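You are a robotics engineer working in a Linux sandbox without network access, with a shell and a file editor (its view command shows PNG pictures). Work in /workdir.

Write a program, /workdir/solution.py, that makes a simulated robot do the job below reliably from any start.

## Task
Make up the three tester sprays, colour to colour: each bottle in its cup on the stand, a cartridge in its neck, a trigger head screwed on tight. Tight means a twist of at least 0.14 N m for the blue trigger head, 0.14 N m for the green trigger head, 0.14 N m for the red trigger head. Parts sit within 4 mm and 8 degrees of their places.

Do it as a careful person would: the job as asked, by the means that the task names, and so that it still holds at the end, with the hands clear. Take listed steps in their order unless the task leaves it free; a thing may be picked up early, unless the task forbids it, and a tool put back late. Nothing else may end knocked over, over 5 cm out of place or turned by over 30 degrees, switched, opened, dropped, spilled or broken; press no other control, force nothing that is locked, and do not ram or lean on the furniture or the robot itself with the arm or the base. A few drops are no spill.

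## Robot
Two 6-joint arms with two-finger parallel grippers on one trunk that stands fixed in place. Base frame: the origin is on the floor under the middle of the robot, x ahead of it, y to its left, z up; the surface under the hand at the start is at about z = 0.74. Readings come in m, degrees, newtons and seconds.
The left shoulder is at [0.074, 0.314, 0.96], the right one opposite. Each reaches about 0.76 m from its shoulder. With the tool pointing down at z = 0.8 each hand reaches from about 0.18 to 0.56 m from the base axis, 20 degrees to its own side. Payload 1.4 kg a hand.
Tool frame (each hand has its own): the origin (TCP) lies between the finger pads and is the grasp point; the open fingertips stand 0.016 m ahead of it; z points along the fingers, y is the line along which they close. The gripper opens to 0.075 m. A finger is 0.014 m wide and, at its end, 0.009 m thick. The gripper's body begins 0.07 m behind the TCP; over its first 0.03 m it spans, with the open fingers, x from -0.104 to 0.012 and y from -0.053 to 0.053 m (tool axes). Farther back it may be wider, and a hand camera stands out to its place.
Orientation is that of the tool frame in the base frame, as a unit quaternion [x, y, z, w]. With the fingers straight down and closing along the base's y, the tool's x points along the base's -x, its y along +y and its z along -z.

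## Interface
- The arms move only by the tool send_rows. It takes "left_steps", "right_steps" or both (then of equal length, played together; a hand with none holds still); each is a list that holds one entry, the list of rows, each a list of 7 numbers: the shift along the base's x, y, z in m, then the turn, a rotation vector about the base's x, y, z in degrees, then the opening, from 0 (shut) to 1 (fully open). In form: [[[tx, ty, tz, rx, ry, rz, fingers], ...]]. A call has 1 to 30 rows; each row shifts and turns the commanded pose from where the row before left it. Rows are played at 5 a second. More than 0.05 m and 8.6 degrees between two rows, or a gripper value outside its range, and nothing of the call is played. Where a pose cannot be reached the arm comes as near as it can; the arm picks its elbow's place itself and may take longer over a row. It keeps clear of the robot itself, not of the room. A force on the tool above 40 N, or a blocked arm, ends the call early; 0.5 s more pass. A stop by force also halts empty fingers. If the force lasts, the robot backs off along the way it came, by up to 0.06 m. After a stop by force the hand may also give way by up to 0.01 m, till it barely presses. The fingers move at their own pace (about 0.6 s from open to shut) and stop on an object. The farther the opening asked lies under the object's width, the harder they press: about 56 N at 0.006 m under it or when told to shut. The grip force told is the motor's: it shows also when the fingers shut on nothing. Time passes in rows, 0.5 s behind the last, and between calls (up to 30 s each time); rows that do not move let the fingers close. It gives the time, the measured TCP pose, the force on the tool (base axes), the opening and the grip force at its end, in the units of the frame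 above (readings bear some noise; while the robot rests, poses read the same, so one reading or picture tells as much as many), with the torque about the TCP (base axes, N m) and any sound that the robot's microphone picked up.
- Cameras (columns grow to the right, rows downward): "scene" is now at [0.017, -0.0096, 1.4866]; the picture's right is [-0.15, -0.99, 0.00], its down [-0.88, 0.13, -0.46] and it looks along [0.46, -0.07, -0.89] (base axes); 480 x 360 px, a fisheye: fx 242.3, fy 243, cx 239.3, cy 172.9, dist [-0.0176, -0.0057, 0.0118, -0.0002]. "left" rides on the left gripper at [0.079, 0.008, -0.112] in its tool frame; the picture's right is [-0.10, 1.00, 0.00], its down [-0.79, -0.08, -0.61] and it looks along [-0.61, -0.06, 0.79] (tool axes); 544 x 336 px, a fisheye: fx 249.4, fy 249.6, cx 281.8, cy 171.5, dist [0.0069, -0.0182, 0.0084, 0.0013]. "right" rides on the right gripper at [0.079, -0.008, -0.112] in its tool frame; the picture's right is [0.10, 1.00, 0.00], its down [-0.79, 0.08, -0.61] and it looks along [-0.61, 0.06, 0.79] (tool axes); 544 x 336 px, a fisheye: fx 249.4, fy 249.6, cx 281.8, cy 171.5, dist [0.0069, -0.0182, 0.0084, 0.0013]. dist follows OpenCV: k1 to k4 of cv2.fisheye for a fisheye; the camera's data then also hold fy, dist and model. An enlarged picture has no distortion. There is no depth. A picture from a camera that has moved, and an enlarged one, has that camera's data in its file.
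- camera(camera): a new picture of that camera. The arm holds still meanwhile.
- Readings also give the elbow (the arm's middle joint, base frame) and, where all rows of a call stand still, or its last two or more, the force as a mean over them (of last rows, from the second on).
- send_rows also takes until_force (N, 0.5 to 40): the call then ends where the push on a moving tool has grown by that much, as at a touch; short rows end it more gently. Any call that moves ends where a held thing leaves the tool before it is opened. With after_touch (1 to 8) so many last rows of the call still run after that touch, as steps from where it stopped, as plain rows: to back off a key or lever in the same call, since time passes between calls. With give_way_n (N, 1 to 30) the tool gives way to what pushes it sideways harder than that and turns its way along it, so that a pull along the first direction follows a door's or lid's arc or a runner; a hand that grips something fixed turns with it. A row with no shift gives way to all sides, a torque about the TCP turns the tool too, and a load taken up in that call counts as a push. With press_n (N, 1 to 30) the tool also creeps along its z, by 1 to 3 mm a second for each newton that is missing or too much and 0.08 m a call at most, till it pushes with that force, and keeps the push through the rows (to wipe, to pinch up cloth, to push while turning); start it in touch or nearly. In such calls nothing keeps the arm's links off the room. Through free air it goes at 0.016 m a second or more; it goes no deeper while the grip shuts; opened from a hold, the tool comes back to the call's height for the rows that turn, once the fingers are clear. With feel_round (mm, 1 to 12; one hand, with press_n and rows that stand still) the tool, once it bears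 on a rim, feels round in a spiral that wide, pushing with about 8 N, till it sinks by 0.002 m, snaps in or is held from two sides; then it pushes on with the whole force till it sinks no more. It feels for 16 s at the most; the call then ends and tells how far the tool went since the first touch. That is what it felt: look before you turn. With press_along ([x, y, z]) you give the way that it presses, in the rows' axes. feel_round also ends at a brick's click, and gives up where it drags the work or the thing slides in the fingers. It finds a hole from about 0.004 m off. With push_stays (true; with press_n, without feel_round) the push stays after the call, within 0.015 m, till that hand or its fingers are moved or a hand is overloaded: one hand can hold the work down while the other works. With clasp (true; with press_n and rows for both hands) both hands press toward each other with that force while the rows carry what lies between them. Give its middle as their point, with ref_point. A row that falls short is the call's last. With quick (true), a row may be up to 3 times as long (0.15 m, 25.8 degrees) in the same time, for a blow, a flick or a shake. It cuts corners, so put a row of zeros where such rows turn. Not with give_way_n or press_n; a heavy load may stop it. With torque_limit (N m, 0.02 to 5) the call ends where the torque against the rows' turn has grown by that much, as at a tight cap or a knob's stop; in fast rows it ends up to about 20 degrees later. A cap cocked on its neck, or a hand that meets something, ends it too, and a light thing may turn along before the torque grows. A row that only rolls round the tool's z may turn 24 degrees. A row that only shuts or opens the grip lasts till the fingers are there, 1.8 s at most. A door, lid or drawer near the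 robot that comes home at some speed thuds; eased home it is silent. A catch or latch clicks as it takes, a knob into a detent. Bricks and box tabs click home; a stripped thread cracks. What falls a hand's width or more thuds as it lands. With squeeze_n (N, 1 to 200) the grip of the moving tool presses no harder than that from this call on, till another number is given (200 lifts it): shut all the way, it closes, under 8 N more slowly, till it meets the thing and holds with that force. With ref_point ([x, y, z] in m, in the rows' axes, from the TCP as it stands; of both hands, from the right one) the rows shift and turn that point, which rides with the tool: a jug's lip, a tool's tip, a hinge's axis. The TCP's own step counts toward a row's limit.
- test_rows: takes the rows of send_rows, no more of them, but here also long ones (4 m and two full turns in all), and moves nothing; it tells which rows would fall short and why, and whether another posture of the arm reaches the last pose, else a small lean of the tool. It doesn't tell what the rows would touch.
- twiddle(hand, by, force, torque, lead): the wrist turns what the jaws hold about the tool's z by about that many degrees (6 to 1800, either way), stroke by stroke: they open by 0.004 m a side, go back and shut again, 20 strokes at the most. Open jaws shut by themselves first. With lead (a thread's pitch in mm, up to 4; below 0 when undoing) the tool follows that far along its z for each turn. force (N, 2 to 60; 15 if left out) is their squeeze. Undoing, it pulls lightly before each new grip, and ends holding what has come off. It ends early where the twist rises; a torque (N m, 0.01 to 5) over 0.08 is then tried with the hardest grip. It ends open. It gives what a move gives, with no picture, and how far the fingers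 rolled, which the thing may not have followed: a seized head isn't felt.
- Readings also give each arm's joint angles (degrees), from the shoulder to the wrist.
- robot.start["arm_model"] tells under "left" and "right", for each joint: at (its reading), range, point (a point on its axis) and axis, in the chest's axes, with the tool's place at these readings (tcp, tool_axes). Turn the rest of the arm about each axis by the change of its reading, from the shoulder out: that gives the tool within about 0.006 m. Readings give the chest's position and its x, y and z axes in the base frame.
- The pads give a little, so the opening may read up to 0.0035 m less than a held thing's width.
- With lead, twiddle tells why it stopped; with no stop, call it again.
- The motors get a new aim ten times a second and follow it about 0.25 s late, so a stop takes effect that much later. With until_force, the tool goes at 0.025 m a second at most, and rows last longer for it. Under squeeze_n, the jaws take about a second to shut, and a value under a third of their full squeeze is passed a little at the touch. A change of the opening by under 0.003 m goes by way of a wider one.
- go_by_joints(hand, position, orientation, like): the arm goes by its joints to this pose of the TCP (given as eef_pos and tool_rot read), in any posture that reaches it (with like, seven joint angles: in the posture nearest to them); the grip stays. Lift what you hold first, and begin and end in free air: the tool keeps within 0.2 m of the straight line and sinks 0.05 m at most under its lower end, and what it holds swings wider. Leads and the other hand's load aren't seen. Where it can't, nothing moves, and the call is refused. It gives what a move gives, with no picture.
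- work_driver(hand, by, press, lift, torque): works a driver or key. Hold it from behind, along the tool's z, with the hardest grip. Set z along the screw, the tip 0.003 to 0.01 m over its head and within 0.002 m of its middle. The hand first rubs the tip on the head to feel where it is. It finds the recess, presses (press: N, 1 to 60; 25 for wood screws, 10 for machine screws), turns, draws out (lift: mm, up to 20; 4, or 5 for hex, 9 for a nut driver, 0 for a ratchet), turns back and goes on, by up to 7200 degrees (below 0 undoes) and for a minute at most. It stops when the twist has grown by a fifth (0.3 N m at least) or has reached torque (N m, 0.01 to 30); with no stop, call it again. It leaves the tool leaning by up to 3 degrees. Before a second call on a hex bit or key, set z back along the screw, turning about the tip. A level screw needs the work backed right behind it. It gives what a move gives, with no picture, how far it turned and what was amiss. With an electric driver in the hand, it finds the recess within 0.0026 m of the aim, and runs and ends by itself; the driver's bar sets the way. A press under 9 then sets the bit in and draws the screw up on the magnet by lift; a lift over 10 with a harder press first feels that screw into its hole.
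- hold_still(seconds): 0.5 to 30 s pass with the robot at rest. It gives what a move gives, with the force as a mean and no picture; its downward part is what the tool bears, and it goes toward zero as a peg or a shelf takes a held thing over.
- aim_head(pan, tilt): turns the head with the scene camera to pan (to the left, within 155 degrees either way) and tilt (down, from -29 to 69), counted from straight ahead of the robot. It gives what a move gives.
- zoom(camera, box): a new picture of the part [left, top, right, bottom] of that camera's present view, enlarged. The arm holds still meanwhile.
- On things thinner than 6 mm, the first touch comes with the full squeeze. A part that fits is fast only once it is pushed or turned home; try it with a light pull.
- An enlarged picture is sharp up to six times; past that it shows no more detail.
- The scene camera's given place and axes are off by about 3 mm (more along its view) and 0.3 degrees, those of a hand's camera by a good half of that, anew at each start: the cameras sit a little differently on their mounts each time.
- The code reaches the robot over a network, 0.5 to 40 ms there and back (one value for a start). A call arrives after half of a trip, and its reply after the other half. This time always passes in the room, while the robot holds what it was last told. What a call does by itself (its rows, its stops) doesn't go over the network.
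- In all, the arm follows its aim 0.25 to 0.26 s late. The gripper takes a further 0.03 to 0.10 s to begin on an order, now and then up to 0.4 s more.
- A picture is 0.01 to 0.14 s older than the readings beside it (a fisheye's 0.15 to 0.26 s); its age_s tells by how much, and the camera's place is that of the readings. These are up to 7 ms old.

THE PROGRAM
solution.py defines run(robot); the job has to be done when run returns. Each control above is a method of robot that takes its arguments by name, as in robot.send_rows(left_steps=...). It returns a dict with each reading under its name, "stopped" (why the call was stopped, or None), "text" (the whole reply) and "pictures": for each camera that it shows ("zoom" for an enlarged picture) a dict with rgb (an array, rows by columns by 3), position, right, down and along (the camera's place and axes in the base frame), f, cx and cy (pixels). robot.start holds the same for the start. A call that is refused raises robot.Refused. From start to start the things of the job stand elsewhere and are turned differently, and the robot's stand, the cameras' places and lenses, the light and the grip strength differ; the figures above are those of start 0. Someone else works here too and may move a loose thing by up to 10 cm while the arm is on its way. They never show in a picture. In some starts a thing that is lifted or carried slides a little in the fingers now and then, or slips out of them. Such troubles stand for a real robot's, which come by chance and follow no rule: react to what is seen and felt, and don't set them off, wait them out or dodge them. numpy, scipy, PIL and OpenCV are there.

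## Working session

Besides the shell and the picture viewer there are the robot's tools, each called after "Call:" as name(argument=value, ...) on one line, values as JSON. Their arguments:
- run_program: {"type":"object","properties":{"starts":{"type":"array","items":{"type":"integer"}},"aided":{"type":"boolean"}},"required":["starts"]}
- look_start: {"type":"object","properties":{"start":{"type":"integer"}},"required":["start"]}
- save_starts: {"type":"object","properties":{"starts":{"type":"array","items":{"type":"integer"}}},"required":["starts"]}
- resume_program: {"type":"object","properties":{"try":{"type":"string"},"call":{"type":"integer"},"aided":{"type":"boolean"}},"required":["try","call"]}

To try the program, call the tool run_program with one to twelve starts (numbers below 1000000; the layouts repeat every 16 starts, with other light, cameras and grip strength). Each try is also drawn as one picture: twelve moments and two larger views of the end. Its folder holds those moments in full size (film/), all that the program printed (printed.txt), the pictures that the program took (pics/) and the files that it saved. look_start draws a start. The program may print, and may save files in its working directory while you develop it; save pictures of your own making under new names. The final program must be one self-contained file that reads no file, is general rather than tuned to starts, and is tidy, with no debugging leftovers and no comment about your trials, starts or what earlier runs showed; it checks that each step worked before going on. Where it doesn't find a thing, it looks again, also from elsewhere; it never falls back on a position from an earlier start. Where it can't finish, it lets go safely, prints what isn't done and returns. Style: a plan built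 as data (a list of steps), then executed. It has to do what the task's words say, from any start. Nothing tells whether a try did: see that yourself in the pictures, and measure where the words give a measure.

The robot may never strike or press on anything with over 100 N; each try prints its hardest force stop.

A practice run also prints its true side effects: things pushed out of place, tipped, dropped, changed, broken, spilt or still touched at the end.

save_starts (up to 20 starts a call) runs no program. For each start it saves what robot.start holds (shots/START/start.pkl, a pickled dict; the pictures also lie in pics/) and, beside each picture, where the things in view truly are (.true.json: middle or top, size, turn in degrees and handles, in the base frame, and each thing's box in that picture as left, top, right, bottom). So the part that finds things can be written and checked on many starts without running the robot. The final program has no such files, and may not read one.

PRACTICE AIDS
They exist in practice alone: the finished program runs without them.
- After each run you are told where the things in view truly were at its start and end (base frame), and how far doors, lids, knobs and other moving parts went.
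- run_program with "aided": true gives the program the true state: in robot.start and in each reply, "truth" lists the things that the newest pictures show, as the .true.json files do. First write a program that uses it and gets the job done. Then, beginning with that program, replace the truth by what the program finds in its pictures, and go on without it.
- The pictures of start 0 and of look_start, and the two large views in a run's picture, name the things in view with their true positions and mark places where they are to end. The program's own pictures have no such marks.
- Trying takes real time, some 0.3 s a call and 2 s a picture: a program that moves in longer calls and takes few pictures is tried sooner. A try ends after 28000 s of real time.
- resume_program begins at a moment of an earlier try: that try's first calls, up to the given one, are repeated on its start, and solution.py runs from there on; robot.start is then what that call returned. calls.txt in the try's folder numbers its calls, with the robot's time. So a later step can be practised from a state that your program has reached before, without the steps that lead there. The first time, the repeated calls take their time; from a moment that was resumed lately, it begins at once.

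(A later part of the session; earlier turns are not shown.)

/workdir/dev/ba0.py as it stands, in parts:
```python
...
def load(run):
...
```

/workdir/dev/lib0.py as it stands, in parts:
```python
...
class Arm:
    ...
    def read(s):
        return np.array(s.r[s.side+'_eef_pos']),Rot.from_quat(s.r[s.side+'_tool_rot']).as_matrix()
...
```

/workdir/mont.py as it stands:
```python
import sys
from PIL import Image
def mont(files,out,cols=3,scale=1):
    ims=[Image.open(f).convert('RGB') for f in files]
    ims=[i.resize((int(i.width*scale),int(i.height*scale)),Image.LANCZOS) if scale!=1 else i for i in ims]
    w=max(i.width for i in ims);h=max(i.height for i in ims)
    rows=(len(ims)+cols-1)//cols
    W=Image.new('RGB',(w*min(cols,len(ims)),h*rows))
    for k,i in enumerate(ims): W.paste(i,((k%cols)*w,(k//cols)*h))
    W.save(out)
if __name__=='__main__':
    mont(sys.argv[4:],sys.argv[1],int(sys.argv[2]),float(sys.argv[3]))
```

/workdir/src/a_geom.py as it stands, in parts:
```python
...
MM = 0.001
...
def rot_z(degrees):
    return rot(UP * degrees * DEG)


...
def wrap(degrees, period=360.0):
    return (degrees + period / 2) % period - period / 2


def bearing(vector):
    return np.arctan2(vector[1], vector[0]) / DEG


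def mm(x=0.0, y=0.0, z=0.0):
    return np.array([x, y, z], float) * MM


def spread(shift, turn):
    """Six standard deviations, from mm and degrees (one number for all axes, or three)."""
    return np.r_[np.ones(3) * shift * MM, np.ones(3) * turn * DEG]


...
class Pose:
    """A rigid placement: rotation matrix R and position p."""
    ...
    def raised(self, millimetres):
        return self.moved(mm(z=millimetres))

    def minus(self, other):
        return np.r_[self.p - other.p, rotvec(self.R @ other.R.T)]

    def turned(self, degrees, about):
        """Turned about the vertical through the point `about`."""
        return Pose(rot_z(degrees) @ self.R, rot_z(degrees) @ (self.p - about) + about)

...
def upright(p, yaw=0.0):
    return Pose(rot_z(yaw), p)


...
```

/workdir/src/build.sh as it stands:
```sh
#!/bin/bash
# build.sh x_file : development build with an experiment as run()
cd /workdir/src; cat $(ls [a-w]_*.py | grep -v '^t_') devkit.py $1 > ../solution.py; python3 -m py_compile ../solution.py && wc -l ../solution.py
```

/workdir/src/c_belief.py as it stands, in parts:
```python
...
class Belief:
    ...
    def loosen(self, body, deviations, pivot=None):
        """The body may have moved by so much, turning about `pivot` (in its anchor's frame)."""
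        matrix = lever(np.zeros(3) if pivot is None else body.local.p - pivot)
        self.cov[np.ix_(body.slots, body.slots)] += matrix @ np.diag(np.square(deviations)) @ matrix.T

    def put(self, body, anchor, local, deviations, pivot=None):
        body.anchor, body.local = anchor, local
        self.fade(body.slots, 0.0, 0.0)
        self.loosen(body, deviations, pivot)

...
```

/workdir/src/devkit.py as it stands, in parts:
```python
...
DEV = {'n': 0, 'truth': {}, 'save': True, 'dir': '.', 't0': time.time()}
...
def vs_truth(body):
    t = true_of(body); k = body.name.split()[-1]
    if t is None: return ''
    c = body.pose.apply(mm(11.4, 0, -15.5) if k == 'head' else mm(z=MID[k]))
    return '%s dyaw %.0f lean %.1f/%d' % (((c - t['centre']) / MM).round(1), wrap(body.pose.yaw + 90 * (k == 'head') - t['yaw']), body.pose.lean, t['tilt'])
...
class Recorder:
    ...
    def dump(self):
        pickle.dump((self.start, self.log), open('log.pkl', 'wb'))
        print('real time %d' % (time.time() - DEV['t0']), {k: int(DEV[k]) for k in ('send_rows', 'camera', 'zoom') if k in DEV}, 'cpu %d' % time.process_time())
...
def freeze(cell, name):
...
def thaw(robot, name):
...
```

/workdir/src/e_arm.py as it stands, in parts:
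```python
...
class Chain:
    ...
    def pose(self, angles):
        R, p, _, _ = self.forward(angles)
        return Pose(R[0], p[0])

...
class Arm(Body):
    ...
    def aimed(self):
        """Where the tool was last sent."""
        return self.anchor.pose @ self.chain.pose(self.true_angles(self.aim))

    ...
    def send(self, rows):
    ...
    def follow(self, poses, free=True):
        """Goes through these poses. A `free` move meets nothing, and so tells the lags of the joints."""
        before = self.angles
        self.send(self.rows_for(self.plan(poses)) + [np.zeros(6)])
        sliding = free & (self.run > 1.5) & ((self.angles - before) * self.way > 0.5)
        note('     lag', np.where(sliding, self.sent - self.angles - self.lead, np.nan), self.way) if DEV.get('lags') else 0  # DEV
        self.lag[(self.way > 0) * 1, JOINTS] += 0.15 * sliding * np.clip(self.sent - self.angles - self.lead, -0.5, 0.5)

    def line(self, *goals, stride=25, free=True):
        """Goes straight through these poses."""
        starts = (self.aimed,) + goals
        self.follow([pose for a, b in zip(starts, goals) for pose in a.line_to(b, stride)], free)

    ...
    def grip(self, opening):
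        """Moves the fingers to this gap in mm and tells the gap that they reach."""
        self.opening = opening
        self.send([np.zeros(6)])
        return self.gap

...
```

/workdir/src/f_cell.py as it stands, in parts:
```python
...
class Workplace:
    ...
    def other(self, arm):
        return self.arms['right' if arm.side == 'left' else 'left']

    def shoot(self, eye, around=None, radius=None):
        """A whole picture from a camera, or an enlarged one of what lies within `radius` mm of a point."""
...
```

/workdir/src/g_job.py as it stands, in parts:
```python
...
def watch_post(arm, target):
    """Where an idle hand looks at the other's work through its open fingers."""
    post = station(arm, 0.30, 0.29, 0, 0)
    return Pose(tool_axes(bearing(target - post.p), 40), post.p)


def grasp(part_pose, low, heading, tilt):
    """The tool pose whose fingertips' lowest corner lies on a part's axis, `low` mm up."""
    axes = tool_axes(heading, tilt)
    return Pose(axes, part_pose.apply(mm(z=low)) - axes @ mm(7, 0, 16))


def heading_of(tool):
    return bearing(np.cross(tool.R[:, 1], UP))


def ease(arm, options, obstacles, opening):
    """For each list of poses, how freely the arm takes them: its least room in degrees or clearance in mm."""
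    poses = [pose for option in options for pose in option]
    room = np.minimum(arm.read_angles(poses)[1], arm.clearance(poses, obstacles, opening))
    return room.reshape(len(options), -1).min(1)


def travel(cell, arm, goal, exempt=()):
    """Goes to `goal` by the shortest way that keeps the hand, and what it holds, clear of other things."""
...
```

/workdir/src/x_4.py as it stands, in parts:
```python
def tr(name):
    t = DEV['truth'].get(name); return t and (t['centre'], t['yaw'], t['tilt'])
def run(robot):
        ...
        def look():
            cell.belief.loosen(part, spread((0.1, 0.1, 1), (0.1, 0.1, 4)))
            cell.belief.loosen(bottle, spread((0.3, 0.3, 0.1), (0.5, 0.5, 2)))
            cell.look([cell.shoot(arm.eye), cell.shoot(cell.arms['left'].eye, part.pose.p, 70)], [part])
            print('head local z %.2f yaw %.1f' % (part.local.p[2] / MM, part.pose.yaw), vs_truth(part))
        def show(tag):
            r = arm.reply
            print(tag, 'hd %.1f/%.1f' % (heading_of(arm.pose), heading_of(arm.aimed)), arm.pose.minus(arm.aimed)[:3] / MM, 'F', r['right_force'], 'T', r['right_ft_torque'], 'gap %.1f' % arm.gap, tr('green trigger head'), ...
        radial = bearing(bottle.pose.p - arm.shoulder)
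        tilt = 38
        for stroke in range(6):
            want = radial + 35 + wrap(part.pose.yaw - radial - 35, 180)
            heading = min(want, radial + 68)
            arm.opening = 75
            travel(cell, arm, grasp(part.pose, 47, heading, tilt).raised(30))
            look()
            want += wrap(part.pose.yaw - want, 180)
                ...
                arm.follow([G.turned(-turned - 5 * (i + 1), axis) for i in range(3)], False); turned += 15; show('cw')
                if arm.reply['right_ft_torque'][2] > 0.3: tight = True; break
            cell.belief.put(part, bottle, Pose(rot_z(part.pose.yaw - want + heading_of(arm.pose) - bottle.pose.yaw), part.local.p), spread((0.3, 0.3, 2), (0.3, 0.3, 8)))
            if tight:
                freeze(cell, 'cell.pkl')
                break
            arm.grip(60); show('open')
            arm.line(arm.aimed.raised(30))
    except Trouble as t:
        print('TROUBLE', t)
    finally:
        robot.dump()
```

```bash
cd /workdir; cut -c1-230 runs/011_start4/printed.txt | head -12; ls runs/011_start4/film; python3 mont.py /tmp/m.png 1 1 runs/011_start4/look001.jpg runs/011_start4/look002.jpg
```

```text
lead [ 0.66  1.39 -1.6   1.55  0.9   1.36]
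  look 1 right+leftZ [gbot:63 rbot:55] 22s
head local z 124.77 yaw 161.6 [ 0.2  2.8 -0.9] dyaw -0 lean 0.1/0
stroke 0 from 106.61389697969835 head at 161.6474308546853 clear [3.89] room [ 22.  43.  57.  63.  62.  54.  38.  14. -90. -90.]
down hd 106.6/106.6 [ 0.25 -0.51 -5.16] F [9.1, 5.7, 1.5] T [-0.09, 0.1, -0.09] gap 75.0 ([0.438, 0.01, 0.859], -108.0, 1) ([0.448, 0.007, 0.817], -75.0, 1) -72.0
grip hd 106.5/106.6 [ 2.93 -2.59 -2.88] F [7.8, 3.7, 1.7] T [-0.04, 0.07, 0.0] gap 24.3 ([0.443, 0.026, 0.859], -158.0, 5) ([0.447, 0.011, 0.819], -75.0, 5) -72.0
cw hd 91.4/91.6 [ 0.21 -2.78 -1.5 ] F [9.0, 2.8, 3.0] T [-0.04, 0.04, 0.16] gap 23.8 ([0.448, 0.026, 0.859], -176.0, 5) ([0.448, 0.011, 0.819], -74.0, 5) -72.0
cw hd 76.7/76.6 [-0.29 -3.09 -1.17] F [6.8, 2.6, 2.0] T [-0.07, 0.02, 0.13] gap 23.8 ([0.453, 0.025, 0.859], 170.0, 5) ([0.45, 0.011, 0.819], -74.0, 5) -72.0
cw hd 61.8/61.6 [-1.45 -2.89 -1.05] F [5.6, 3.1, 2.8] T [-0.12, 0.07, 0.16] gap 23.7 ([0.458, 0.024, 0.859], 154.0, 6) ([0.45, 0.011, 0.819], -73.0, 6) -72.0
cw hd 47.3/46.6 [-2.59 -3.18 -1.17] F [5.0, 3.4, 1.8] T [-0.17, 0.06, 0.13] gap 23.5 ([0.461, 0.021, 0.858], 139.0, 6) ([0.451, 0.01, 0.819], -72.0, 6) -72.0
cw hd 32.4/31.6 [-5.16 -2.2  -2.8 ] F [-6.1, -6.0, 1.1] T [-0.03, -0.11, 0.14] gap 23.4 ([0.464, 0.017, 0.858], 124.0, 5) ([0.451, 0.009, 0.819], -72.0, 5) -72.0
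cw hd 17.6/16.6 [-6.33 -1.76 -2.9 ] F [-6.6, -6.4, 0.5] T [0.02, 0.0, 0.15] gap 23.4 ([0.465, 0.013, 0.858], 109.0, 5) ([0.451, 0.008, 0.819], -72.0, 5) -72.0
00_558s.png
01_558s.png
02_558s.png
03_587s.png
04_587s.png
05_587s.png
06_587s.png
07_587s.png
08_587s.png
09_609s.png
10_609s.png
11_609s.png
```

View /tmp/m.png

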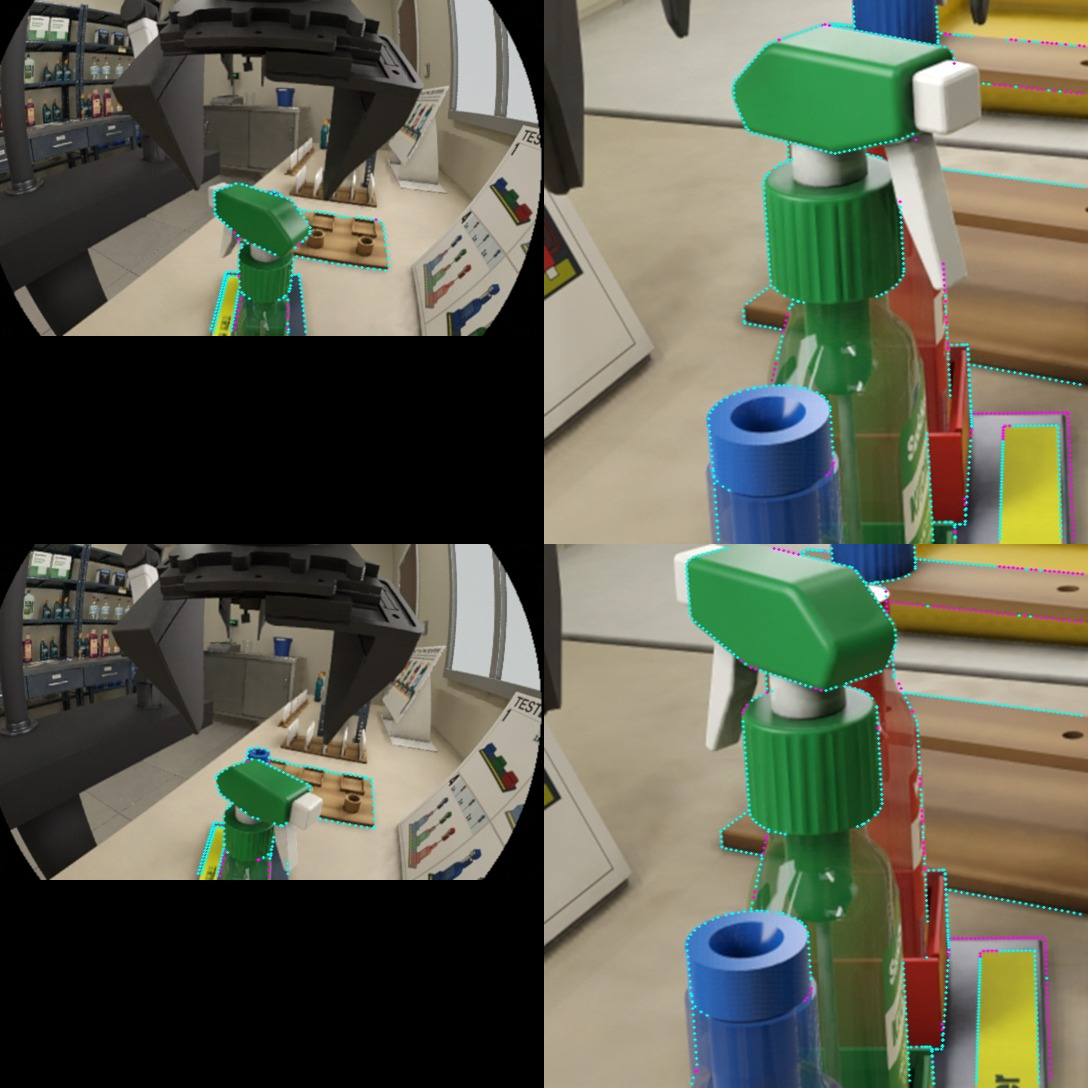

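View /workdir/runs/011_start4/film.png

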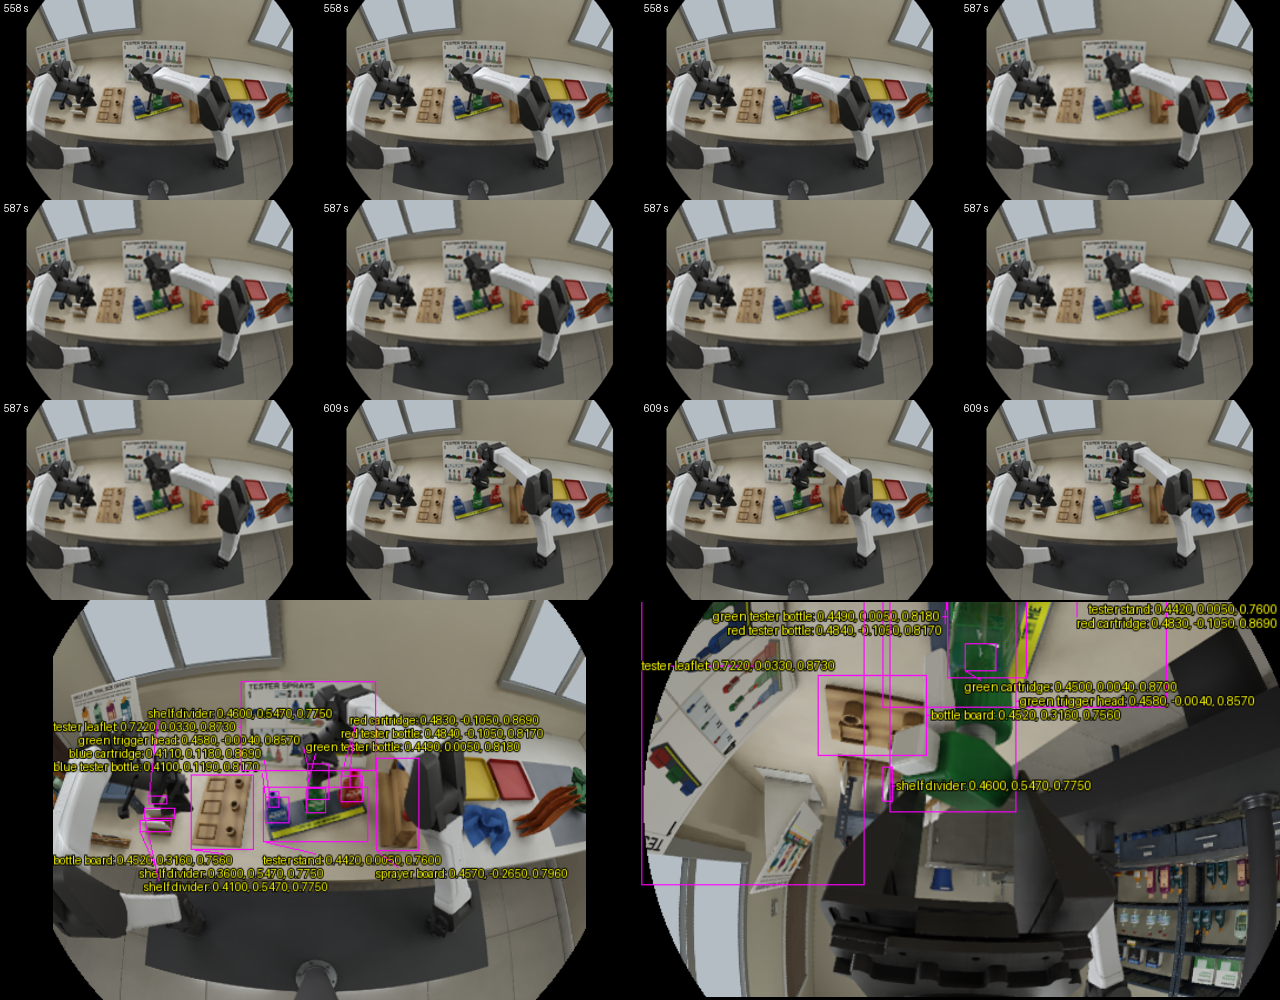

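```bash
cd /workdir/src; python3 - <<'EOF'
s=open('x_4.py').read()
a=s.index("        radial = bearing("); b=s.index("    except Trouble")
s=s[:a]+'''        def best_stroke():
            best = None
            others = [b for b in cell.things if b not in (part, bottle)]
            for arm in cell.arms.values():
                radial = bearing(part.pose.p - arm.shoulder)
                start = radial + 20 + wrap(part.pose.yaw - radial - 20, 180)
                for tilt in (22, 30, 38, 46):
                    options = [[grasp(upright(part.pose.p), 47, start - a, tilt).raised(z) for z in (0, 30)] for a in range(0, 190, 5)]
                    free = np.r_[ease(arm, options, others, 50) > 3, False].argmin()
                    if best is None or free > best[0]: best = free, arm, start, tilt
            return (best[0] - 1) * 5, *best[1:]
        def show(tag):
            r = arm.reply
            print(tag, 'hd %.1f/%.1f' % (heading_of(arm.pose), heading_of(arm.aimed)), arm.pose.minus(arm.aimed)[:3] / MM, 'F', r[arm.side + '_force'], 'T', r[arm.side + '_ft_torque'], 'gap %.1f' % arm.gap, tr('green trigger head'), tr('green tester bottle'), tr('tester stand')[1])
        def look():
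            cell.belief.loosen(part, spread((0.1, 0.1, 1), (0.1, 0.1, 4)))
            cell.belief.loosen(bottle, spread((0.3, 0.3, 0.1), (0.5, 0.5, 2)))
            cell.look([cell.shoot(arm.eye), cell.shoot(cell.other(arm).eye, part.pose.p + mm(z=10), 80)], [part])
            print('head local z %.2f yaw %.1f' % (part.local.p[2] / MM, part.pose.yaw), vs_truth(part))
        for stroke in range(7):
            length, new, heading, tilt = best_stroke()
            if new is not arm:
                travel(cell, arm, watch_post(arm, part.pose.p)); arm = new
            arm.opening = 50
            travel(cell, arm, grasp(part.pose, 47, heading, tilt).raised(30))
            look()
            heading += wrap(part.pose.yaw - heading, 180)
            G = grasp(upright(part.pose.p), 47, heading, tilt)
            print('stroke', stroke, arm.side, 'from', heading, 'by', length, 'tilt', tilt)
            arm.line(G.raised(20), G, stride=10); show('down')
            arm.robot.send_rows(**{arm.side + '_steps': [[[0] * 6 + [50 / 75]]]}, squeeze_n=200)
            arm.grip(0); show('grip')
            axis = part.pose.p; G = arm.aimed.raised(-1); turned = 0; tight = False
            step = 30 if stroke < 2 else 9
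            while turned < length:
                by = min(step, length - turned)
                arm.follow([G.turned(-turned - by * (i + 1) / 4, axis) for i in range(4)], False); turned += by; show('cw')
                if arm.reply[arm.side + '_ft_torque'][2] > 0.22: step = 3
                if arm.reply[arm.side + '_ft_torque'][2] > 0.4: tight = True; break
            cell.belief.put(part, bottle, Pose(rot_z(part.pose.yaw - heading + heading_of(arm.pose) - bottle.pose.yaw), part.local.p - mm(z=turned / 90)), spread((0.3, 0.3, 1), (0.3, 0.3, 5)))
            if tight:
                freeze(cell, 'cell.pkl')
                break
            arm.grip(50); show('open')
            arm.line(arm.aimed.raised(30))
'''+s[b:]
open('x_4.py','w').write(s)
EOF
./build.sh x_4.py
```

```text
1361 ../solution.py
```

Call:
resume_program(try="009_start4", call=311, aided=true)

```text
start 4: the program ran to its end; ended at 711 s after 85 calls; force stops 0; side effects: tester head green is still touched; picture: runs/012_start4/film.png
truly, at the start (base frame, m): tester stand middle [0.442, 0.005, 0.76], turned -72.0 degrees; blue tester bottle middle [0.453, 0.354, 0.816], turned -90.0 degrees; blue cartridge middle [0.543, 0.266, 0.774], turned -90.0 degrees; green tester bottle middle [0.543, 0.354, 0.816], turned -90.0 degrees; green cartridge middle [0.363, 0.266, 0.774], turned -90.0 degrees; red tester bottle middle [0.363, 0.354, 0.816], turned -90.0 degrees; red cartridge middle [0.453, 0.266, 0.774], turned -90.0 degrees; blue trigger head middle [0.546, -0.284, 0.836], turned -5.0 degrees; green trigger head middle [0.456, -0.276, 0.836], turned -5.0 degrees; red trigger head middle [0.366, -0.269, 0.836], turned -5.0 degrees; sprayer board middle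 [0.457, -0.265, 0.796], turned -95.0 degrees; blue dishcloth middle [0.381, -0.602, 0.753]; shelf divider middle [0.36, 0.547, 0.775], turned 0.0 degrees; yellow tray middle [0.58, -0.602, 0.752], turned -90.0 degrees; shelf divider middle [0.41, 0.547, 0.775], turned 0.0 degrees; shelf divider middle [0.46, 0.547, 0.775], turned 0.0 degrees
truly, at the end (base frame, m): tester stand middle [0.442, 0.005, 0.76], turned -72.0 degrees; blue tester bottle middle [0.41, 0.119, 0.817], turned -70.0 degrees; blue cartridge middle [0.411, 0.118, 0.869], turned -119.0 degrees; green tester bottle middle [0.448, 0.006, 0.817], turned -78.0 degrees; green cartridge middle [0.449, 0.005, 0.87], turned -174.0 degrees; red tester bottle middle [0.484, -0.105, 0.817], turned -71.0 degrees; red cartridge middle [0.483, -0.105, 0.869], turned -60.0 degrees; blue trigger head middle [0.546, -0.284, 0.836], turned -5.0 degrees; green trigger head middle [0.448, 0.017, 0.856], turned -176.0 degrees; red trigger head middle [0.366, -0.269, 0.836], turned -5.0 degrees; tester leaflet middle [0.722, 0.033, 0.873], turned -92.0 degrees; sprayer board middle [0.457, -0.265, 0.796], turned -95.0 degrees; bottle board middle [0.452, 0.316, 0.756], turned -90.0 degrees; blue dishcloth middle [0.381, -0.602, 0.753]
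, 0.6] T [-0.03, 0.01, 0.02] gap 50.0 ([0.437, 0.012, 0.856], -120.0, 0) ([0.447, 0.007, 0.817], -77.0, 0) -72.0
  look 5 left+rightZ [boa:56 bcup:45] 248s
head local z 122.27 yaw 153.9 [ 0.4  2.9 -0.4] dyaw -0 lean 0.1/0
stroke 4 left from -26.094808087149566 by 85 tilt 30
down hd -26.1/-26.1 [-0.87  1.27 -0.36] F [-0.2, 0.4, 2.9] T [0.05, 0.11, -0.1] gap 49.5 ([0.437, 0.011, 0.856], -116.0, 0) ([0.447, 0.006, 0.817], -73.0, 0) -72.0
grip hd -26.0/-26.1 [-0.52  0.8  -1.61] F [-1.3, 0.6, 3.3] T [0.17, 0.18, -0.08] gap 23.1 ([0.437, 0.012, 0.856], -116.0, 0) ([0.447, 0.007, 0.817], -73.0, 0) -72.0
cw hd -35.0/-35.1 [1.   2.06 1.06] F [3.2, -3.4, 0.3] T [0.07, -0.03, 0.12] gap 23.1 ([0.438, 0.013, 0.856], -125.0, 0) ([0.447, 0.006, 0.817], -77.0, 0) -72.0
cw hd -44.0/-44.1 [0.87 2.71 2.42] F [-3.0, 1.7, -4.3] T [-0.05, -0.16, 0.15] gap 23.1 ([0.439, 0.014, 0.857], -134.0, 0) ([0.447, 0.007, 0.818], -77.0, 0) -72.0
cw hd -53.1/-53.1 [ 1.63  1.16 -0.6 ] F [-6.9, 3.9, -2.4] T [-0.02, -0.13, 0.13] gap 23.1 ([0.441, 0.015, 0.856], -143.0, 0) ([0.448, 0.006, 0.817], -77.0, 0) -72.0
cw hd -61.7/-62.1 [ 2.23  1.5  -0.94] F [-7.2, 4.2, -3.6] T [-0.02, -0.14, 0.17] gap 23.1 ([0.443, 0.016, 0.856], -151.0, 0) ([0.448, 0.006, 0.817], -77.0, 0) -72.0
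cw hd -70.2/-71.1 [ 2.62  1.71 -0.83] F [-8.0, 3.8, -2.2] T [-0.01, -0.12, 0.25] gap 23.1 ([0.444, 0.016, 0.856], -160.0, 1) ([0.448, 0.006, 0.817], -77.0, 0) -72.0
cw hd -73.3/-74.1 [ 2.75  1.07 -0.84] F [-7.1, 3.4, -2.4] T [-0.01, -0.16, 0.27] gap 23.1 ([0.445, 0.016, 0.856], -163.0, 1) ([0.448, 0.006, 0.817], -77.0, 1) -72.0
cw hd -76.0/-77.1 [ 2.66  0.88 -0.74] F [-7.7, 3.7, -4.7] T [-0.04, -0.17, 0.31] gap 23.1 ([0.445, 0.016, 0.856], -166.0, 1) ([0.448, 0.006, 0.817], -77.0, 1) -72.0
cw hd -79.1/-80.1 [ 3.05  1.45 -0.66] F [-5.7, 2.7, -2.6] T [0.0, -0.19, 0.34] gap 23.1 ([0.446, 0.017, 0.856], -169.0, 1) ([0.448, 0.006, 0.817], -77.0, 1) -72.0
cw hd -82.0/-83.1 [ 2.89  1.2  -0.85] F [-8.8, 3.4, -3.7] T [-0.05, -0.17, 0.34] gap 23.1 ([0.446, 0.017, 0.856], -172.0, 1) ([0.448, 0.006, 0.817], -77.0, 1) -72.0
cw hd -84.9/-86.1 [ 2.91  1.32 -0.89] F [-8.0, 4.2, -3.0] T [0.05, -0.14, 0.35] gap 23.1 ([0.447, 0.017, 0.856], -175.0, 1) ([0.448, 0.006, 0.817], -77.0, 1) -72.0
cw hd -86.7/-89.1 [ 4.35  0.83 -0.42] F [-5.0, 1.1, -1.1] T [0.02, -0.28, 0.68] gap 23.1 ([0.448, 0.017, 0.856], -176.0, 1) ([0.448, 0.006, 0.817], -78.0, 1) -72.0
frozen cell.pkl at call 85
real time 291 {'send_rows': 249, 'camera': 11, 'zoom': 11} cpu 16
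```

```bash
cd /workdir; cut -c1-200 runs/012_start4/printed.txt
```

```text
lead [ 0.66  1.39 -1.6   1.55  0.9   1.36]
  look 1 left+rightZ [bcup:45 rbot:63] 20s
head local z 125.53 yaw 161.5 [-0.1  2.9 -0.2] dyaw -0 lean 0.3/0
stroke 0 left from -18.488732423940704 by 95 tilt 30
down hd -18.6/-18.5 [0.78 0.06 2.4 ] F [0.7, -1.1, 2.5] T [0.07, 0.05, 0.09] gap 49.5 ([0.437, 0.01, 0.859], -108.0, 0) ([0.447, 0.006, 0.817], -75.0, 0) -72.0
grip hd -18.6/-18.5 [ 1.3  -0.44  2.02] F [-0.1, -0.4, 4.1] T [0.15, 0.19, 0.1] gap 22.8 ([0.436, 0.008, 0.859], -108.0, 1) ([0.447, 0.005, 0.817], -75.0, 1) -72.0
cw hd -48.4/-48.5 [-1.19 -1.83  3.03] F [-6.9, 4.0, -2.2] T [-0.08, -0.01, 0.14] gap 22.8 ([0.438, 0.013, 0.859], -138.0, 1) ([0.447, 0.005, 0.817], -77.0, 1) -72.0
cw hd -78.3/-78.5 [-2.72 -3.07  4.27] F [-8.0, 3.6, -2.8] T [-0.1, 0.04, 0.1] gap 22.8 ([0.443, 0.016, 0.859], -168.0, 1) ([0.446, 0.005, 0.817], -77.0, 1) -72.0
cw hd -108.0/-108.5 [-4.08 -3.09  6.53] F [-8.6, 3.9, 0.3] T [0.03, 0.11, 0.1] gap 22.8 ([0.448, 0.017, 0.859], 162.0, 1) ([0.446, 0.006, 0.817], -76.0, 1) -72.0
cw hd -113.3/-113.5 [-2.51 -4.22  7.34] F [0.0, -1.2, 3.1] T [0.06, 0.12, 0.09] gap 22.8 ([0.45, 0.016, 0.858], 157.0, 1) ([0.446, 0.006, 0.817], -77.0, 1) -72.0
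open hd -113.8/-113.5 [-0.67 -2.79  7.49] F [-1.1, 0.8, 1.2] T [0.03, 0.05, 0.05] gap 50.0 ([0.452, 0.016, 0.858], 158.0, 0) ([0.447, 0.006, 0.817], -76.0, 0) -72.0
  look 2 right+leftZ [sta:63 rac:69] 65s
head local z 124.49 yaw 68.8 [ 0.9  3.  -0.2] dyaw -0 lean 0.1/0
stroke 1 right from 68.79579915753355 by 100 tilt 38
down hd 68.6/68.8 [1.01 1.77 1.95] F [0.7, 0.9, 2.8] T [-0.09, 0.05, -0.04] gap 50.2 ([0.451, 0.017, 0.858], 159.0, 0) ([0.447, 0.006, 0.817], -75.0, 0) -72.0
grip hd 68.7/68.8 [1.44 2.19 0.62] F [-1.1, -0.4, 3.5] T [-0.08, 0.18, -0.11] gap 22.6 ([0.45, 0.017, 0.858], 159.0, 0) ([0.447, 0.006, 0.817], -75.0, 0) -72.0
cw hd 39.3/38.8 [0.66 2.46 3.22] F [5.2, 2.9, 2.4] T [-0.04, 0.15, 0.14] gap 22.6 ([0.455, 0.014, 0.858], 130.0, 1) ([0.447, 0.006, 0.817], -77.0, 1) -72.0
cw hd 9.3/8.8 [0.89 1.95 1.63] F [-4.5, -6.9, -2.5] T [0.06, -0.09, 0.11] gap 22.6 ([0.457, 0.009, 0.858], 100.0, 0) ([0.447, 0.007, 0.817], -77.0, 0) -72.0
cw hd -20.7/-21.2 [1.44 1.39 1.71] F [-5.0, -8.0, -3.3] T [0.08, 0.0, 0.1] gap 22.6 ([0.457, 0.004, 0.858], 69.0, 1) ([0.447, 0.007, 0.817], -77.0, 1) -72.0
cw hd -31.2/-31.2 [ 1.54 -0.49  1.33] F [-6.3, -8.5, -3.4] T [0.09, -0.02, 0.12] gap 22.6 ([0.457, 0.001, 0.857], 59.0, 0) ([0.447, 0.007, 0.817], -77.0, 0) -72.0
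open hd -31.2/-31.2 [ 2.12 -0.79  2.01] F [1.5, 2.2, 2.4] T [-0.02, 0.05, 0.02] gap 49.6 ([0.457, 0.001, 0.857], 59.0, 0) ([0.447, 0.007, 0.817], -77.0, 0) -72.0
  look 3 left+rightZ [bcup:42 rbot:60] 114s
head local z 123.78 yaw -25.7 [0.6 3.1 0.1] dyaw 0 lean 0.1/0
stroke 2 left from -25.670274449551783 by 85 tilt 38
down hd -25.7/-25.7 [-0.95  1.76  0.32] F [-0.5, 0.7, 3.2] T [0.05, 0.11, -0.1] gap 50.0 ([0.457, 0.001, 0.857], 64.0, 0) ([0.447, 0.006, 0.817], -72.0, 0) -72.0
grip hd -25.6/-25.7 [-0.84  1.67 -0.17] F [-0.8, 0.6, 3.4] T [0.09, 0.14, -0.14] gap 22.5 ([0.458, 0.003, 0.857], 64.0, 1) ([0.448, 0.007, 0.817], -72.0, 1) -72.0
cw hd -34.7/-34.7 [1.37 2.48 2.68] F [5.2, -4.8, 3.7] T [0.22, 0.14, 0.11] gap 22.5 ([0.457, 0.001, 0.857], 55.0, 0) ([0.448, 0.007, 0.817], -77.0, 0) -72.0
cw hd -43.3/-43.7 [0.73 2.01 2.82] F [-1.3, -0.4, -4.4] T [-0.07, -0.1, 0.11] gap 22.5 ([0.456, -0.001, 0.857], 47.0, 0) ([0.447, 0.007, 0.817], -77.0, 0) -72.0
cw hd -52.3/-52.7 [1.79 1.13 0.82] F [-6.2, 3.5, -0.4] T [-0.02, -0.07, 0.15] gap 22.5 ([0.455, -0.003, 0.857], 38.0, 1) ([0.448, 0.006, 0.817], -77.0, 1) -72.0
cw hd -61.3/-61.7 [1.93 0.85 0.87] F [-5.4, 2.9, -2.1] T [-0.01, -0.11, 0.16] gap 22.4 ([0.454, -0.004, 0.857], 29.0, 1) ([0.448, 0.006, 0.817], -77.0, 1) -72.0
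cw hd -70.5/-70.7 [1.66 1.36 0.9 ] F [-7.0, 3.5, -1.1] T [0.02, -0.04, 0.15] gap 22.4 ([0.452, -0.005, 0.857], 20.0, 0) ([0.448, 0.006, 0.817], -77.0, 0) -72.0
cw hd -79.6/-79.7 [2.22 0.69 0.97] F [-7.5, 2.5, -2.3] T [-0.01, -0.08, 0.13] gap 22.4 ([0.45, -0.006, 0.857], 10.0, 1) ([0.448, 0.006, 0.817], -77.0, 1) -72.0
cw hd -88.8/-88.7 [1.86 0.83 0.82] F [-6.9, 3.5, -2.2] T [0.0, -0.09, 0.1] gap 22.4 ([0.448, -0.006, 0.857], 1.0, 0) ([0.448, 0.006, 0.817], -77.0, 0) -72.0
cw hd -97.7/-97.7 [ 2.05 -0.63  1.19] F [-8.7, 2.7, -3.2] T [0.02, -0.08, 0.13] gap 22.4 ([0.446, -0.006, 0.857], -8.0, 1) ([0.447, 0.005, 0.817], -77.0, 1) -72.0
cw hd -106.8/-106.7 [ 2.79 -0.4   1.34] F [-8.0, 2.2, -2.4] T [0.03, -0.1, 0.1] gap 22.4 ([0.444, -0.006, 0.857], -17.0, 1) ([0.447, 0.005, 0.817], -77.0, 1) -72.0
cw hd -110.7/-110.7 [ 2.11 -0.38  1.33] F [-10.1, 3.5, -3.8] T [-0.04, -0.13, 0.12] gap 22.4 ([0.443, -0.005, 0.857], -21.0, 1) ([0.447, 0.005, 0.817], -77.0, 1) -72.0
open hd -111.2/-110.7 [0.62 0.61 1.5 ] F [-6.6, 2.4, -2.0] T [0.05, -0.12, 0.07] gap 49.5 ([0.443, -0.004, 0.857], -21.0, 0) ([0.447, 0.006, 0.817], -77.0, 0) -72.0
  look 4 right+leftZ [sta:67] 180s
head local z 122.72 yaw -105.3 [ 0.6  2.5 -0.9] dyaw -0 lean 0.3/0
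stroke 3 right from 74.72215579651763 by 105 tilt 46
down hd 74.8/74.7 [0.85 0.24 0.85] F [-0.1, 1.4, 2.8] T [-0.11, 0.09, -0.1] gap 49.6 ([0.444, -0.004, 0.857], -15.0, 0) ([0.447, 0.007, 0.817], -71.0, 0) -72.0
grip hd 74.9/74.7 [0.96 0.35 0.74] F [-1.3, 0.1, 3.8] T [-0.17, 0.11, -0.06] gap 22.9 ([0.444, -0.004, 0.857], -15.0, 0) ([0.447, 0.007, 0.817], -71.0, 0) -72.0
cw hd 66.0/65.7 [0.81 1.09 3.2 ] F [7.4, 2.3, 1.9] T [-0.1, 0.07, 0.1] gap 22.9 ([0.443, -0.004, 0.857], -24.0, 0) ([0.447, 0.006, 0.817], -77.0, 0) -72.0
cw hd 56.9/56.7 [0.8  0.72 3.09] F [5.4, 2.6, 2.0] T [-0.16, 0.14, 0.14] gap 22.9 ([0.441, -0.003, 0.857], -33.0, 0) ([0.447, 0.006, 0.817], -77.0, 0) -72.0
cw hd 48.0/47.7 [0.95 1.01 3.13] F [5.4, 3.0, 1.6] T [-0.08, 0.14, 0.16] gap 22.9 ([0.44, -0.002, 0.856], -42.0, 0) ([0.447, 0.006, 0.817], -77.0, 0) -72.0
cw hd 39.2/38.7 [ 0.8  -0.21  3.19] F [5.2, 3.1, 1.8] T [-0.17, 0.16, 0.16] gap 22.9 ([0.438, -0.001, 0.856], -50.0, 0) ([0.447, 0.006, 0.817], -77.0, 0) -72.0
cw hd 30.1/29.7 [ 0.52 -0.62  1.76] F [-4.2, -5.2, -1.4] T [0.07, -0.1, 0.15] gap 22.9 ([0.437, 0.0, 0.856], -59.0, 0) ([0.447, 0.006, 0.817], -77.0, 0) -72.0
cw hd 21.0/20.7 [ 0.13 -0.24  1.67] F [-4.0, -5.6, -1.0] T [0.02, 0.0, 0.15] gap 22.9 ([0.436, 0.002, 0.856], -69.0, 1) ([0.447, 0.006, 0.817], -77.0, 0) -72.0
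cw hd 11.7/11.7 [ 0.62 -0.62  1.95] F [-3.4, -6.8, -1.8] T [0.03, -0.09, 0.15] gap 22.9 ([0.436, 0.004, 0.856], -78.0, 0) ([0.447, 0.006, 0.817], -77.0, 0) -72.0
cw hd 2.8/2.7 [ 0.35 -0.74  2.  ] F [-3.3, -6.5, -1.7] T [0.04, -0.01, 0.13] gap 22.9 ([0.435, 0.006, 0.856], -87.0, 0) ([0.447, 0.006, 0.817], -77.0, 0) -72.0
cw hd -6.2/-6.3 [ 0.57 -0.39  2.16] F [-3.3, -6.2, -1.5] T [0.05, -0.02, 0.12] gap 22.9 ([0.436, 0.008, 0.856], -96.0, 0) ([0.447, 0.007, 0.817], -77.0, 0) -72.0
cw hd -15.2/-15.3 [ 0.4  -0.98  2.49] F [-3.3, -7.9, -1.2] T [0.02, 0.02, 0.12] gap 22.9 ([0.436, 0.009, 0.856], -105.0, 0) ([0.447, 0.006, 0.817], -77.0, 0) -72.0
cw hd -24.3/-24.3 [ 0.83 -1.52  2.84] F [-4.2, -7.9, -2.0] T [0.06, 0.01, 0.14] gap 22.9 ([0.437, 0.011, 0.856], -114.0, 0) ([0.447, 0.006, 0.817], -77.0, 0) -72.0
cw hd -30.0/-30.3 [ 0.45 -0.83  2.88] F [-5.0, -8.6, -2.5] T [0.07, 0.03, 0.06] gap 22.9 ([0.437, 0.012, 0.856], -120.0, 0) ([0.447, 0.007, 0.817], -77.0, 0) -72.0
open hd -30.1/-30.3 [ 1.04 -1.52  3.17] F [1.2, 0.3, 0.6] T [-0.03, 0.01, 0.02] gap 50.0 ([0.437, 0.012, 0.856], -120.0, 0) ([0.447, 0.007, 0.817], -77.0, 0) -72.0
  look 5 left+rightZ [boa:56 bcup:45] 248s
head local z 122.27 yaw 153.9 [ 0.4  2.9 -0.4] dyaw -0 lean 0.1/0
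stroke 4 left from -26.094808087149566 by 85 tilt 30
down hd -26.1/-26.1 [-0.87  1.27 -0.36] F [-0.2, 0.4, 2.9] T [0.05, 0.11, -0.1] gap 49.5 ([0.437, 0.011, 0.856], -116.0, 0) ([0.447, 0.006, 0.817], -73.0, 0) -72.0
grip hd -26.0/-26.1 [-0.52  0.8  -1.61] F [-1.3, 0.6, 3.3] T [0.17, 0.18, -0.08] gap 23.1 ([0.437, 0.012, 0.856], -116.0, 0) ([0.447, 0.007, 0.817], -73.0, 0) -72.0
cw hd -35.0/-35.1 [1.   2.06 1.06] F [3.2, -3.4, 0.3] T [0.07, -0.03, 0.12] gap 23.1 ([0.438, 0.013, 0.856], -125.0, 0) ([0.447, 0.006, 0.817], -77.0, 0) -72.0
cw hd -44.0/-44.1 [0.87 2.71 2.42] F [-3.0, 1.7, -4.3] T [-0.05, -0.16, 0.15] gap 23.1 ([0.439, 0.014, 0.857], -134.0, 0) ([0.447, 0.007, 0.818], -77.0, 0) -72.0
cw hd -53.1/-53.1 [ 1.63  1.16 -0.6 ] F [-6.9, 3.9, -2.4] T [-0.02, -0.13, 0.13] gap 23.1 ([0.441, 0.015, 0.856], -143.0, 0) ([0.448, 0.006, 0.817], -77.0, 0) -72.0
cw hd -61.7/-62.1 [ 2.23  1.5  -0.94] F [-7.2, 4.2, -3.6] T [-0.02, -0.14, 0.17] gap 23.1 ([0.443, 0.016, 0.856], -151.0, 0) ([0.448, 0.006, 0.817], -77.0, 0) -72.0
cw hd -70.2/-71.1 [ 2.62  1.71 -0.83] F [-8.0, 3.8, -2.2] T [-0.01, -0.12, 0.25] gap 23.1 ([0.444, 0.016, 0.856], -160.0, 1) ([0.448, 0.006, 0.817], -77.0, 0) -72.0
cw hd -73.3/-74.1 [ 2.75  1.07 -0.84] F [-7.1, 3.4, -2.4] T [-0.01, -0.16, 0.27] gap 23.1 ([0.445, 0.016, 0.856], -163.0, 1) ([0.448, 0.006, 0.817], -77.0, 1) -72.0
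cw hd -76.0/-77.1 [ 2.66  0.88 -0.74] F [-7.7, 3.7, -4.7] T [-0.04, -0.17, 0.31] gap 23.1 ([0.445, 0.016, 0.856], -166.0, 1) ([0.448, 0.006, 0.817], -77.0, 1) -72.0
cw hd -79.1/-80.1 [ 3.05  1.45 -0.66] F [-5.7, 2.7, -2.6] T [0.0, -0.19, 0.34] gap 23.1 ([0.446, 0.017, 0.856], -169.0, 1) ([0.448, 0.006, 0.817], -77.0, 1) -72.0
cw hd -82.0/-83.1 [ 2.89  1.2  -0.85] F [-8.8, 3.4, -3.7] T [-0.05, -0.17, 0.34] gap 23.1 ([0.446, 0.017, 0.856], -172.0, 1) ([0.448, 0.006, 0.817], -77.0, 1) -72.0
cw hd -84.9/-86.1 [ 2.91  1.32 -0.89] F [-8.0, 4.2, -3.0] T [0.05, -0.14, 0.35] gap 23.1 ([0.447, 0.017, 0.856], -175.0, 1) ([0.448, 0.006, 0.817], -77.0, 1) -72.0
cw hd -86.7/-89.1 [ 4.35  0.83 -0.42] F [-5.0, 1.1, -1.1] T [0.02, -0.28, 0.68] gap 23.1 ([0.448, 0.017, 0.856], -176.0, 1) ([0.448, 0.006, 0.817], -78.0, 1) -72.0
frozen cell.pkl at call 85
real time 291 {'send_rows': 249, 'camera': 11, 'zoom': 11} cpu 16
```

```bash
cd /workdir; python3 - <<'EOF'
import pickle,numpy as np
s,log=pickle.load(open('runs/012_start4/log.pkl','rb'))
for i,(n,kw,r) in enumerate(log[14:34]):
    t=r.get('truth') or []
    t=t['things'] if isinstance(t,dict) else t
    b=[ (x['yaw']) for x in t if x['name'] in('green tester bottle','green trigger head')]
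    k=[(k,len(v[0])) for k,v in kw.items() if k.endswith('steps')]
    print(i,n,k,r.get('clock'),b)
s,log=pickle.load(open('runs/007_start4/log.pkl','rb'))
c=0;out=[]
for i,(n,kw,r) in enumerate(log[:135]):
    k=[k[0]+str(len(v[0])) for k,v in kw.items() if k.endswith('steps')]
    if 'clock' in r: out.append('%s(%.1f)'%(k[0] if k else n,r['clock']-c)); c=r['clock']
    else: out.append(n)
print(' '.join(out))
print(log[5][2]['text'])
EOF
```

```text
0 send_rows [('left_steps', 15)] 591.3 [-75.0, 159.0]
1 send_rows [('right_steps', 15)] 594.9 [-75.0, 159.0]
2 camera [] None [-75.0, 159.0]
3 zoom [] None [-75.0, 159.0]
4 send_rows [('right_steps', 6)] 599.2 [-75.0, 159.0]
5 send_rows [('right_steps', 1)] 599.9 [-75.0, 159.0]
6 send_rows [('right_steps', 1)] 600.9 [-75.0, 159.0]
7 send_rows [('right_steps', 6)] 602.6 [-77.0, 130.0]
8 send_rows [('right_steps', 6)] 604.4 [-77.0, 100.0]
9 send_rows [('right_steps', 5)] 606.0 [-77.0, 69.0]
10 send_rows [('right_steps', 5)] 607.6 [-77.0, 59.0]
11 send_rows [('right_steps', 1)] 608.9 [-77.0, 59.0]
12 send_rows [('right_steps', 3)] 610.1 [-77.0, 59.0]
13 send_rows [('right_steps', 25)] 616.7 [-72.0, 64.0]
14 send_rows [('left_steps', 14)] 620.1 [-72.0, 64.0]
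15 camera [] None [-72.0, 64.0]
16 zoom [] None [-72.0, 64.0]
17 send_rows [('left_steps', 6)] 623.5 [-72.0, 64.0]
18 send_rows [('left_steps', 1)] 624.2 [-72.0, 64.0]
19 send_rows [('left_steps', 1)] 625.2 [-72.0, 64.0]
l14(3.5) r18(4.2) aim_head(1.1) camera zoom zoom zoom l8(9.5) camera l16(5.3) camera r8(3.0) camera r16(5.3) camera l8(3.5) l9(2.4) l9(2.4) l9(2.3) l9(2.4) camera l9(3.2) camera l6(2.5) l3(1.3) l8(2.2) l24(5.5) l9(2.3) l10(2.6) l11(2.8) l11(2.7) camera zoom l10(4.6) l11(2.7) l10(2.6) l9(2.3) camera zoom l5(2.8) l6(1.8) l3(1.3) l6(1.8) camera zoom l21(6.3) l9(2.3) l9(2.4) l9(2.4) l9(2.3) camera l9(3.3) l9(2.4) l9(2.3) l9(2.4) camera l6(2.4) l3(1.3) l9(2.4) l19(4.5) l9(2.3) l9(2.4) l9(2.4) l9(2.3) camera zoom l9(4.8) l9(2.3) l9(2.4) l9(2.4) camera zoom l9(3.5) l9(2.4) l9(2.3) l9(2.4) camera zoom l9(3.7) l9(2.3) l9(2.4) l9(2.3) camera zoom l9(3.2) l9(2.4) camera zoom l5(2.4) l6(1.7) l3(1.4) l7(2.0) camera zoom l16(5.0) l9(2.3) l9(2.4) l9(2.4) l9(2.3) camera l9(3.5) l9(2.4) l9(2.3) camera l6(2.4) l3(1.5) l9(2.4) l14(3.4) l9(2.4) l9(2.4) l9(2.3) l9(2.4) camera zoom l9(3.9) l9(2.4) l9(2.3) l9(2.4) camera zoom l9(3.2) l9(2.4) l9(2.4) l9(2.3) camera zoom l9(3.2) l9(2.3) l9(2.4) l9(2.3) camera zoom l9(3.2) l9(2.3) l9(2.4)
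3.73 times; it has an f, cx and cy of its own
```

```bash
cd /workdir/src; cat > x_5.py <<'EOF'
def tr(name):
    t = DEV['truth'].get(name); return t and (t['centre'], t['yaw'], t['tilt'])
def run(robot):
    robot = Recorder(robot)
    try:
        cell = thaw(robot, '/workdir/runs/012_start4/cell.pkl')
        arm = cell.arms['left']; part = cell.parts['head', 'green']; bottle = cell.parts['bottle', 'green']
        def show(tag):
            r = arm.reply
            print(tag, 'hd %.1f/%.1f' % (heading_of(arm.pose), heading_of(arm.aimed)), arm.pose.minus(arm.aimed)[:3] / MM, 'F', r[arm.side + '_force'], 'T', r[arm.side + '_ft_torque'], 'gap %.1f' % arm.gap, tr('green trigger head'), tr('green tester bottle'), tr('tester stand'))
        cell.shoot(arm.eye)
        axis = part.pose.p
        arm.follow([arm.aimed.turned(3, axis)], False); show('ease')
        arm.grip(50); show('open')
        for k in range(3): arm.send([np.zeros(6)] * 10); show('wait')
        arm.follow([arm.aimed.turned(6, axis)]); show('back')
        arm.grip(0); show('grip')
        for k in range(22):
            try: arm.follow([arm.aimed.turned(-1.5, axis)], False)
            except Trouble as t: print(t)
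            show('cw')
    except Trouble as t:
        print('TROUBLE', t)
    finally:
        robot.dump()
EOF
./build.sh x_5.py; tail -2 ../runs/012_start4/calls.txt
```

```text
1310 ../solution.py
395 709.3 s send_rows
396 710.8 s send_rows
```

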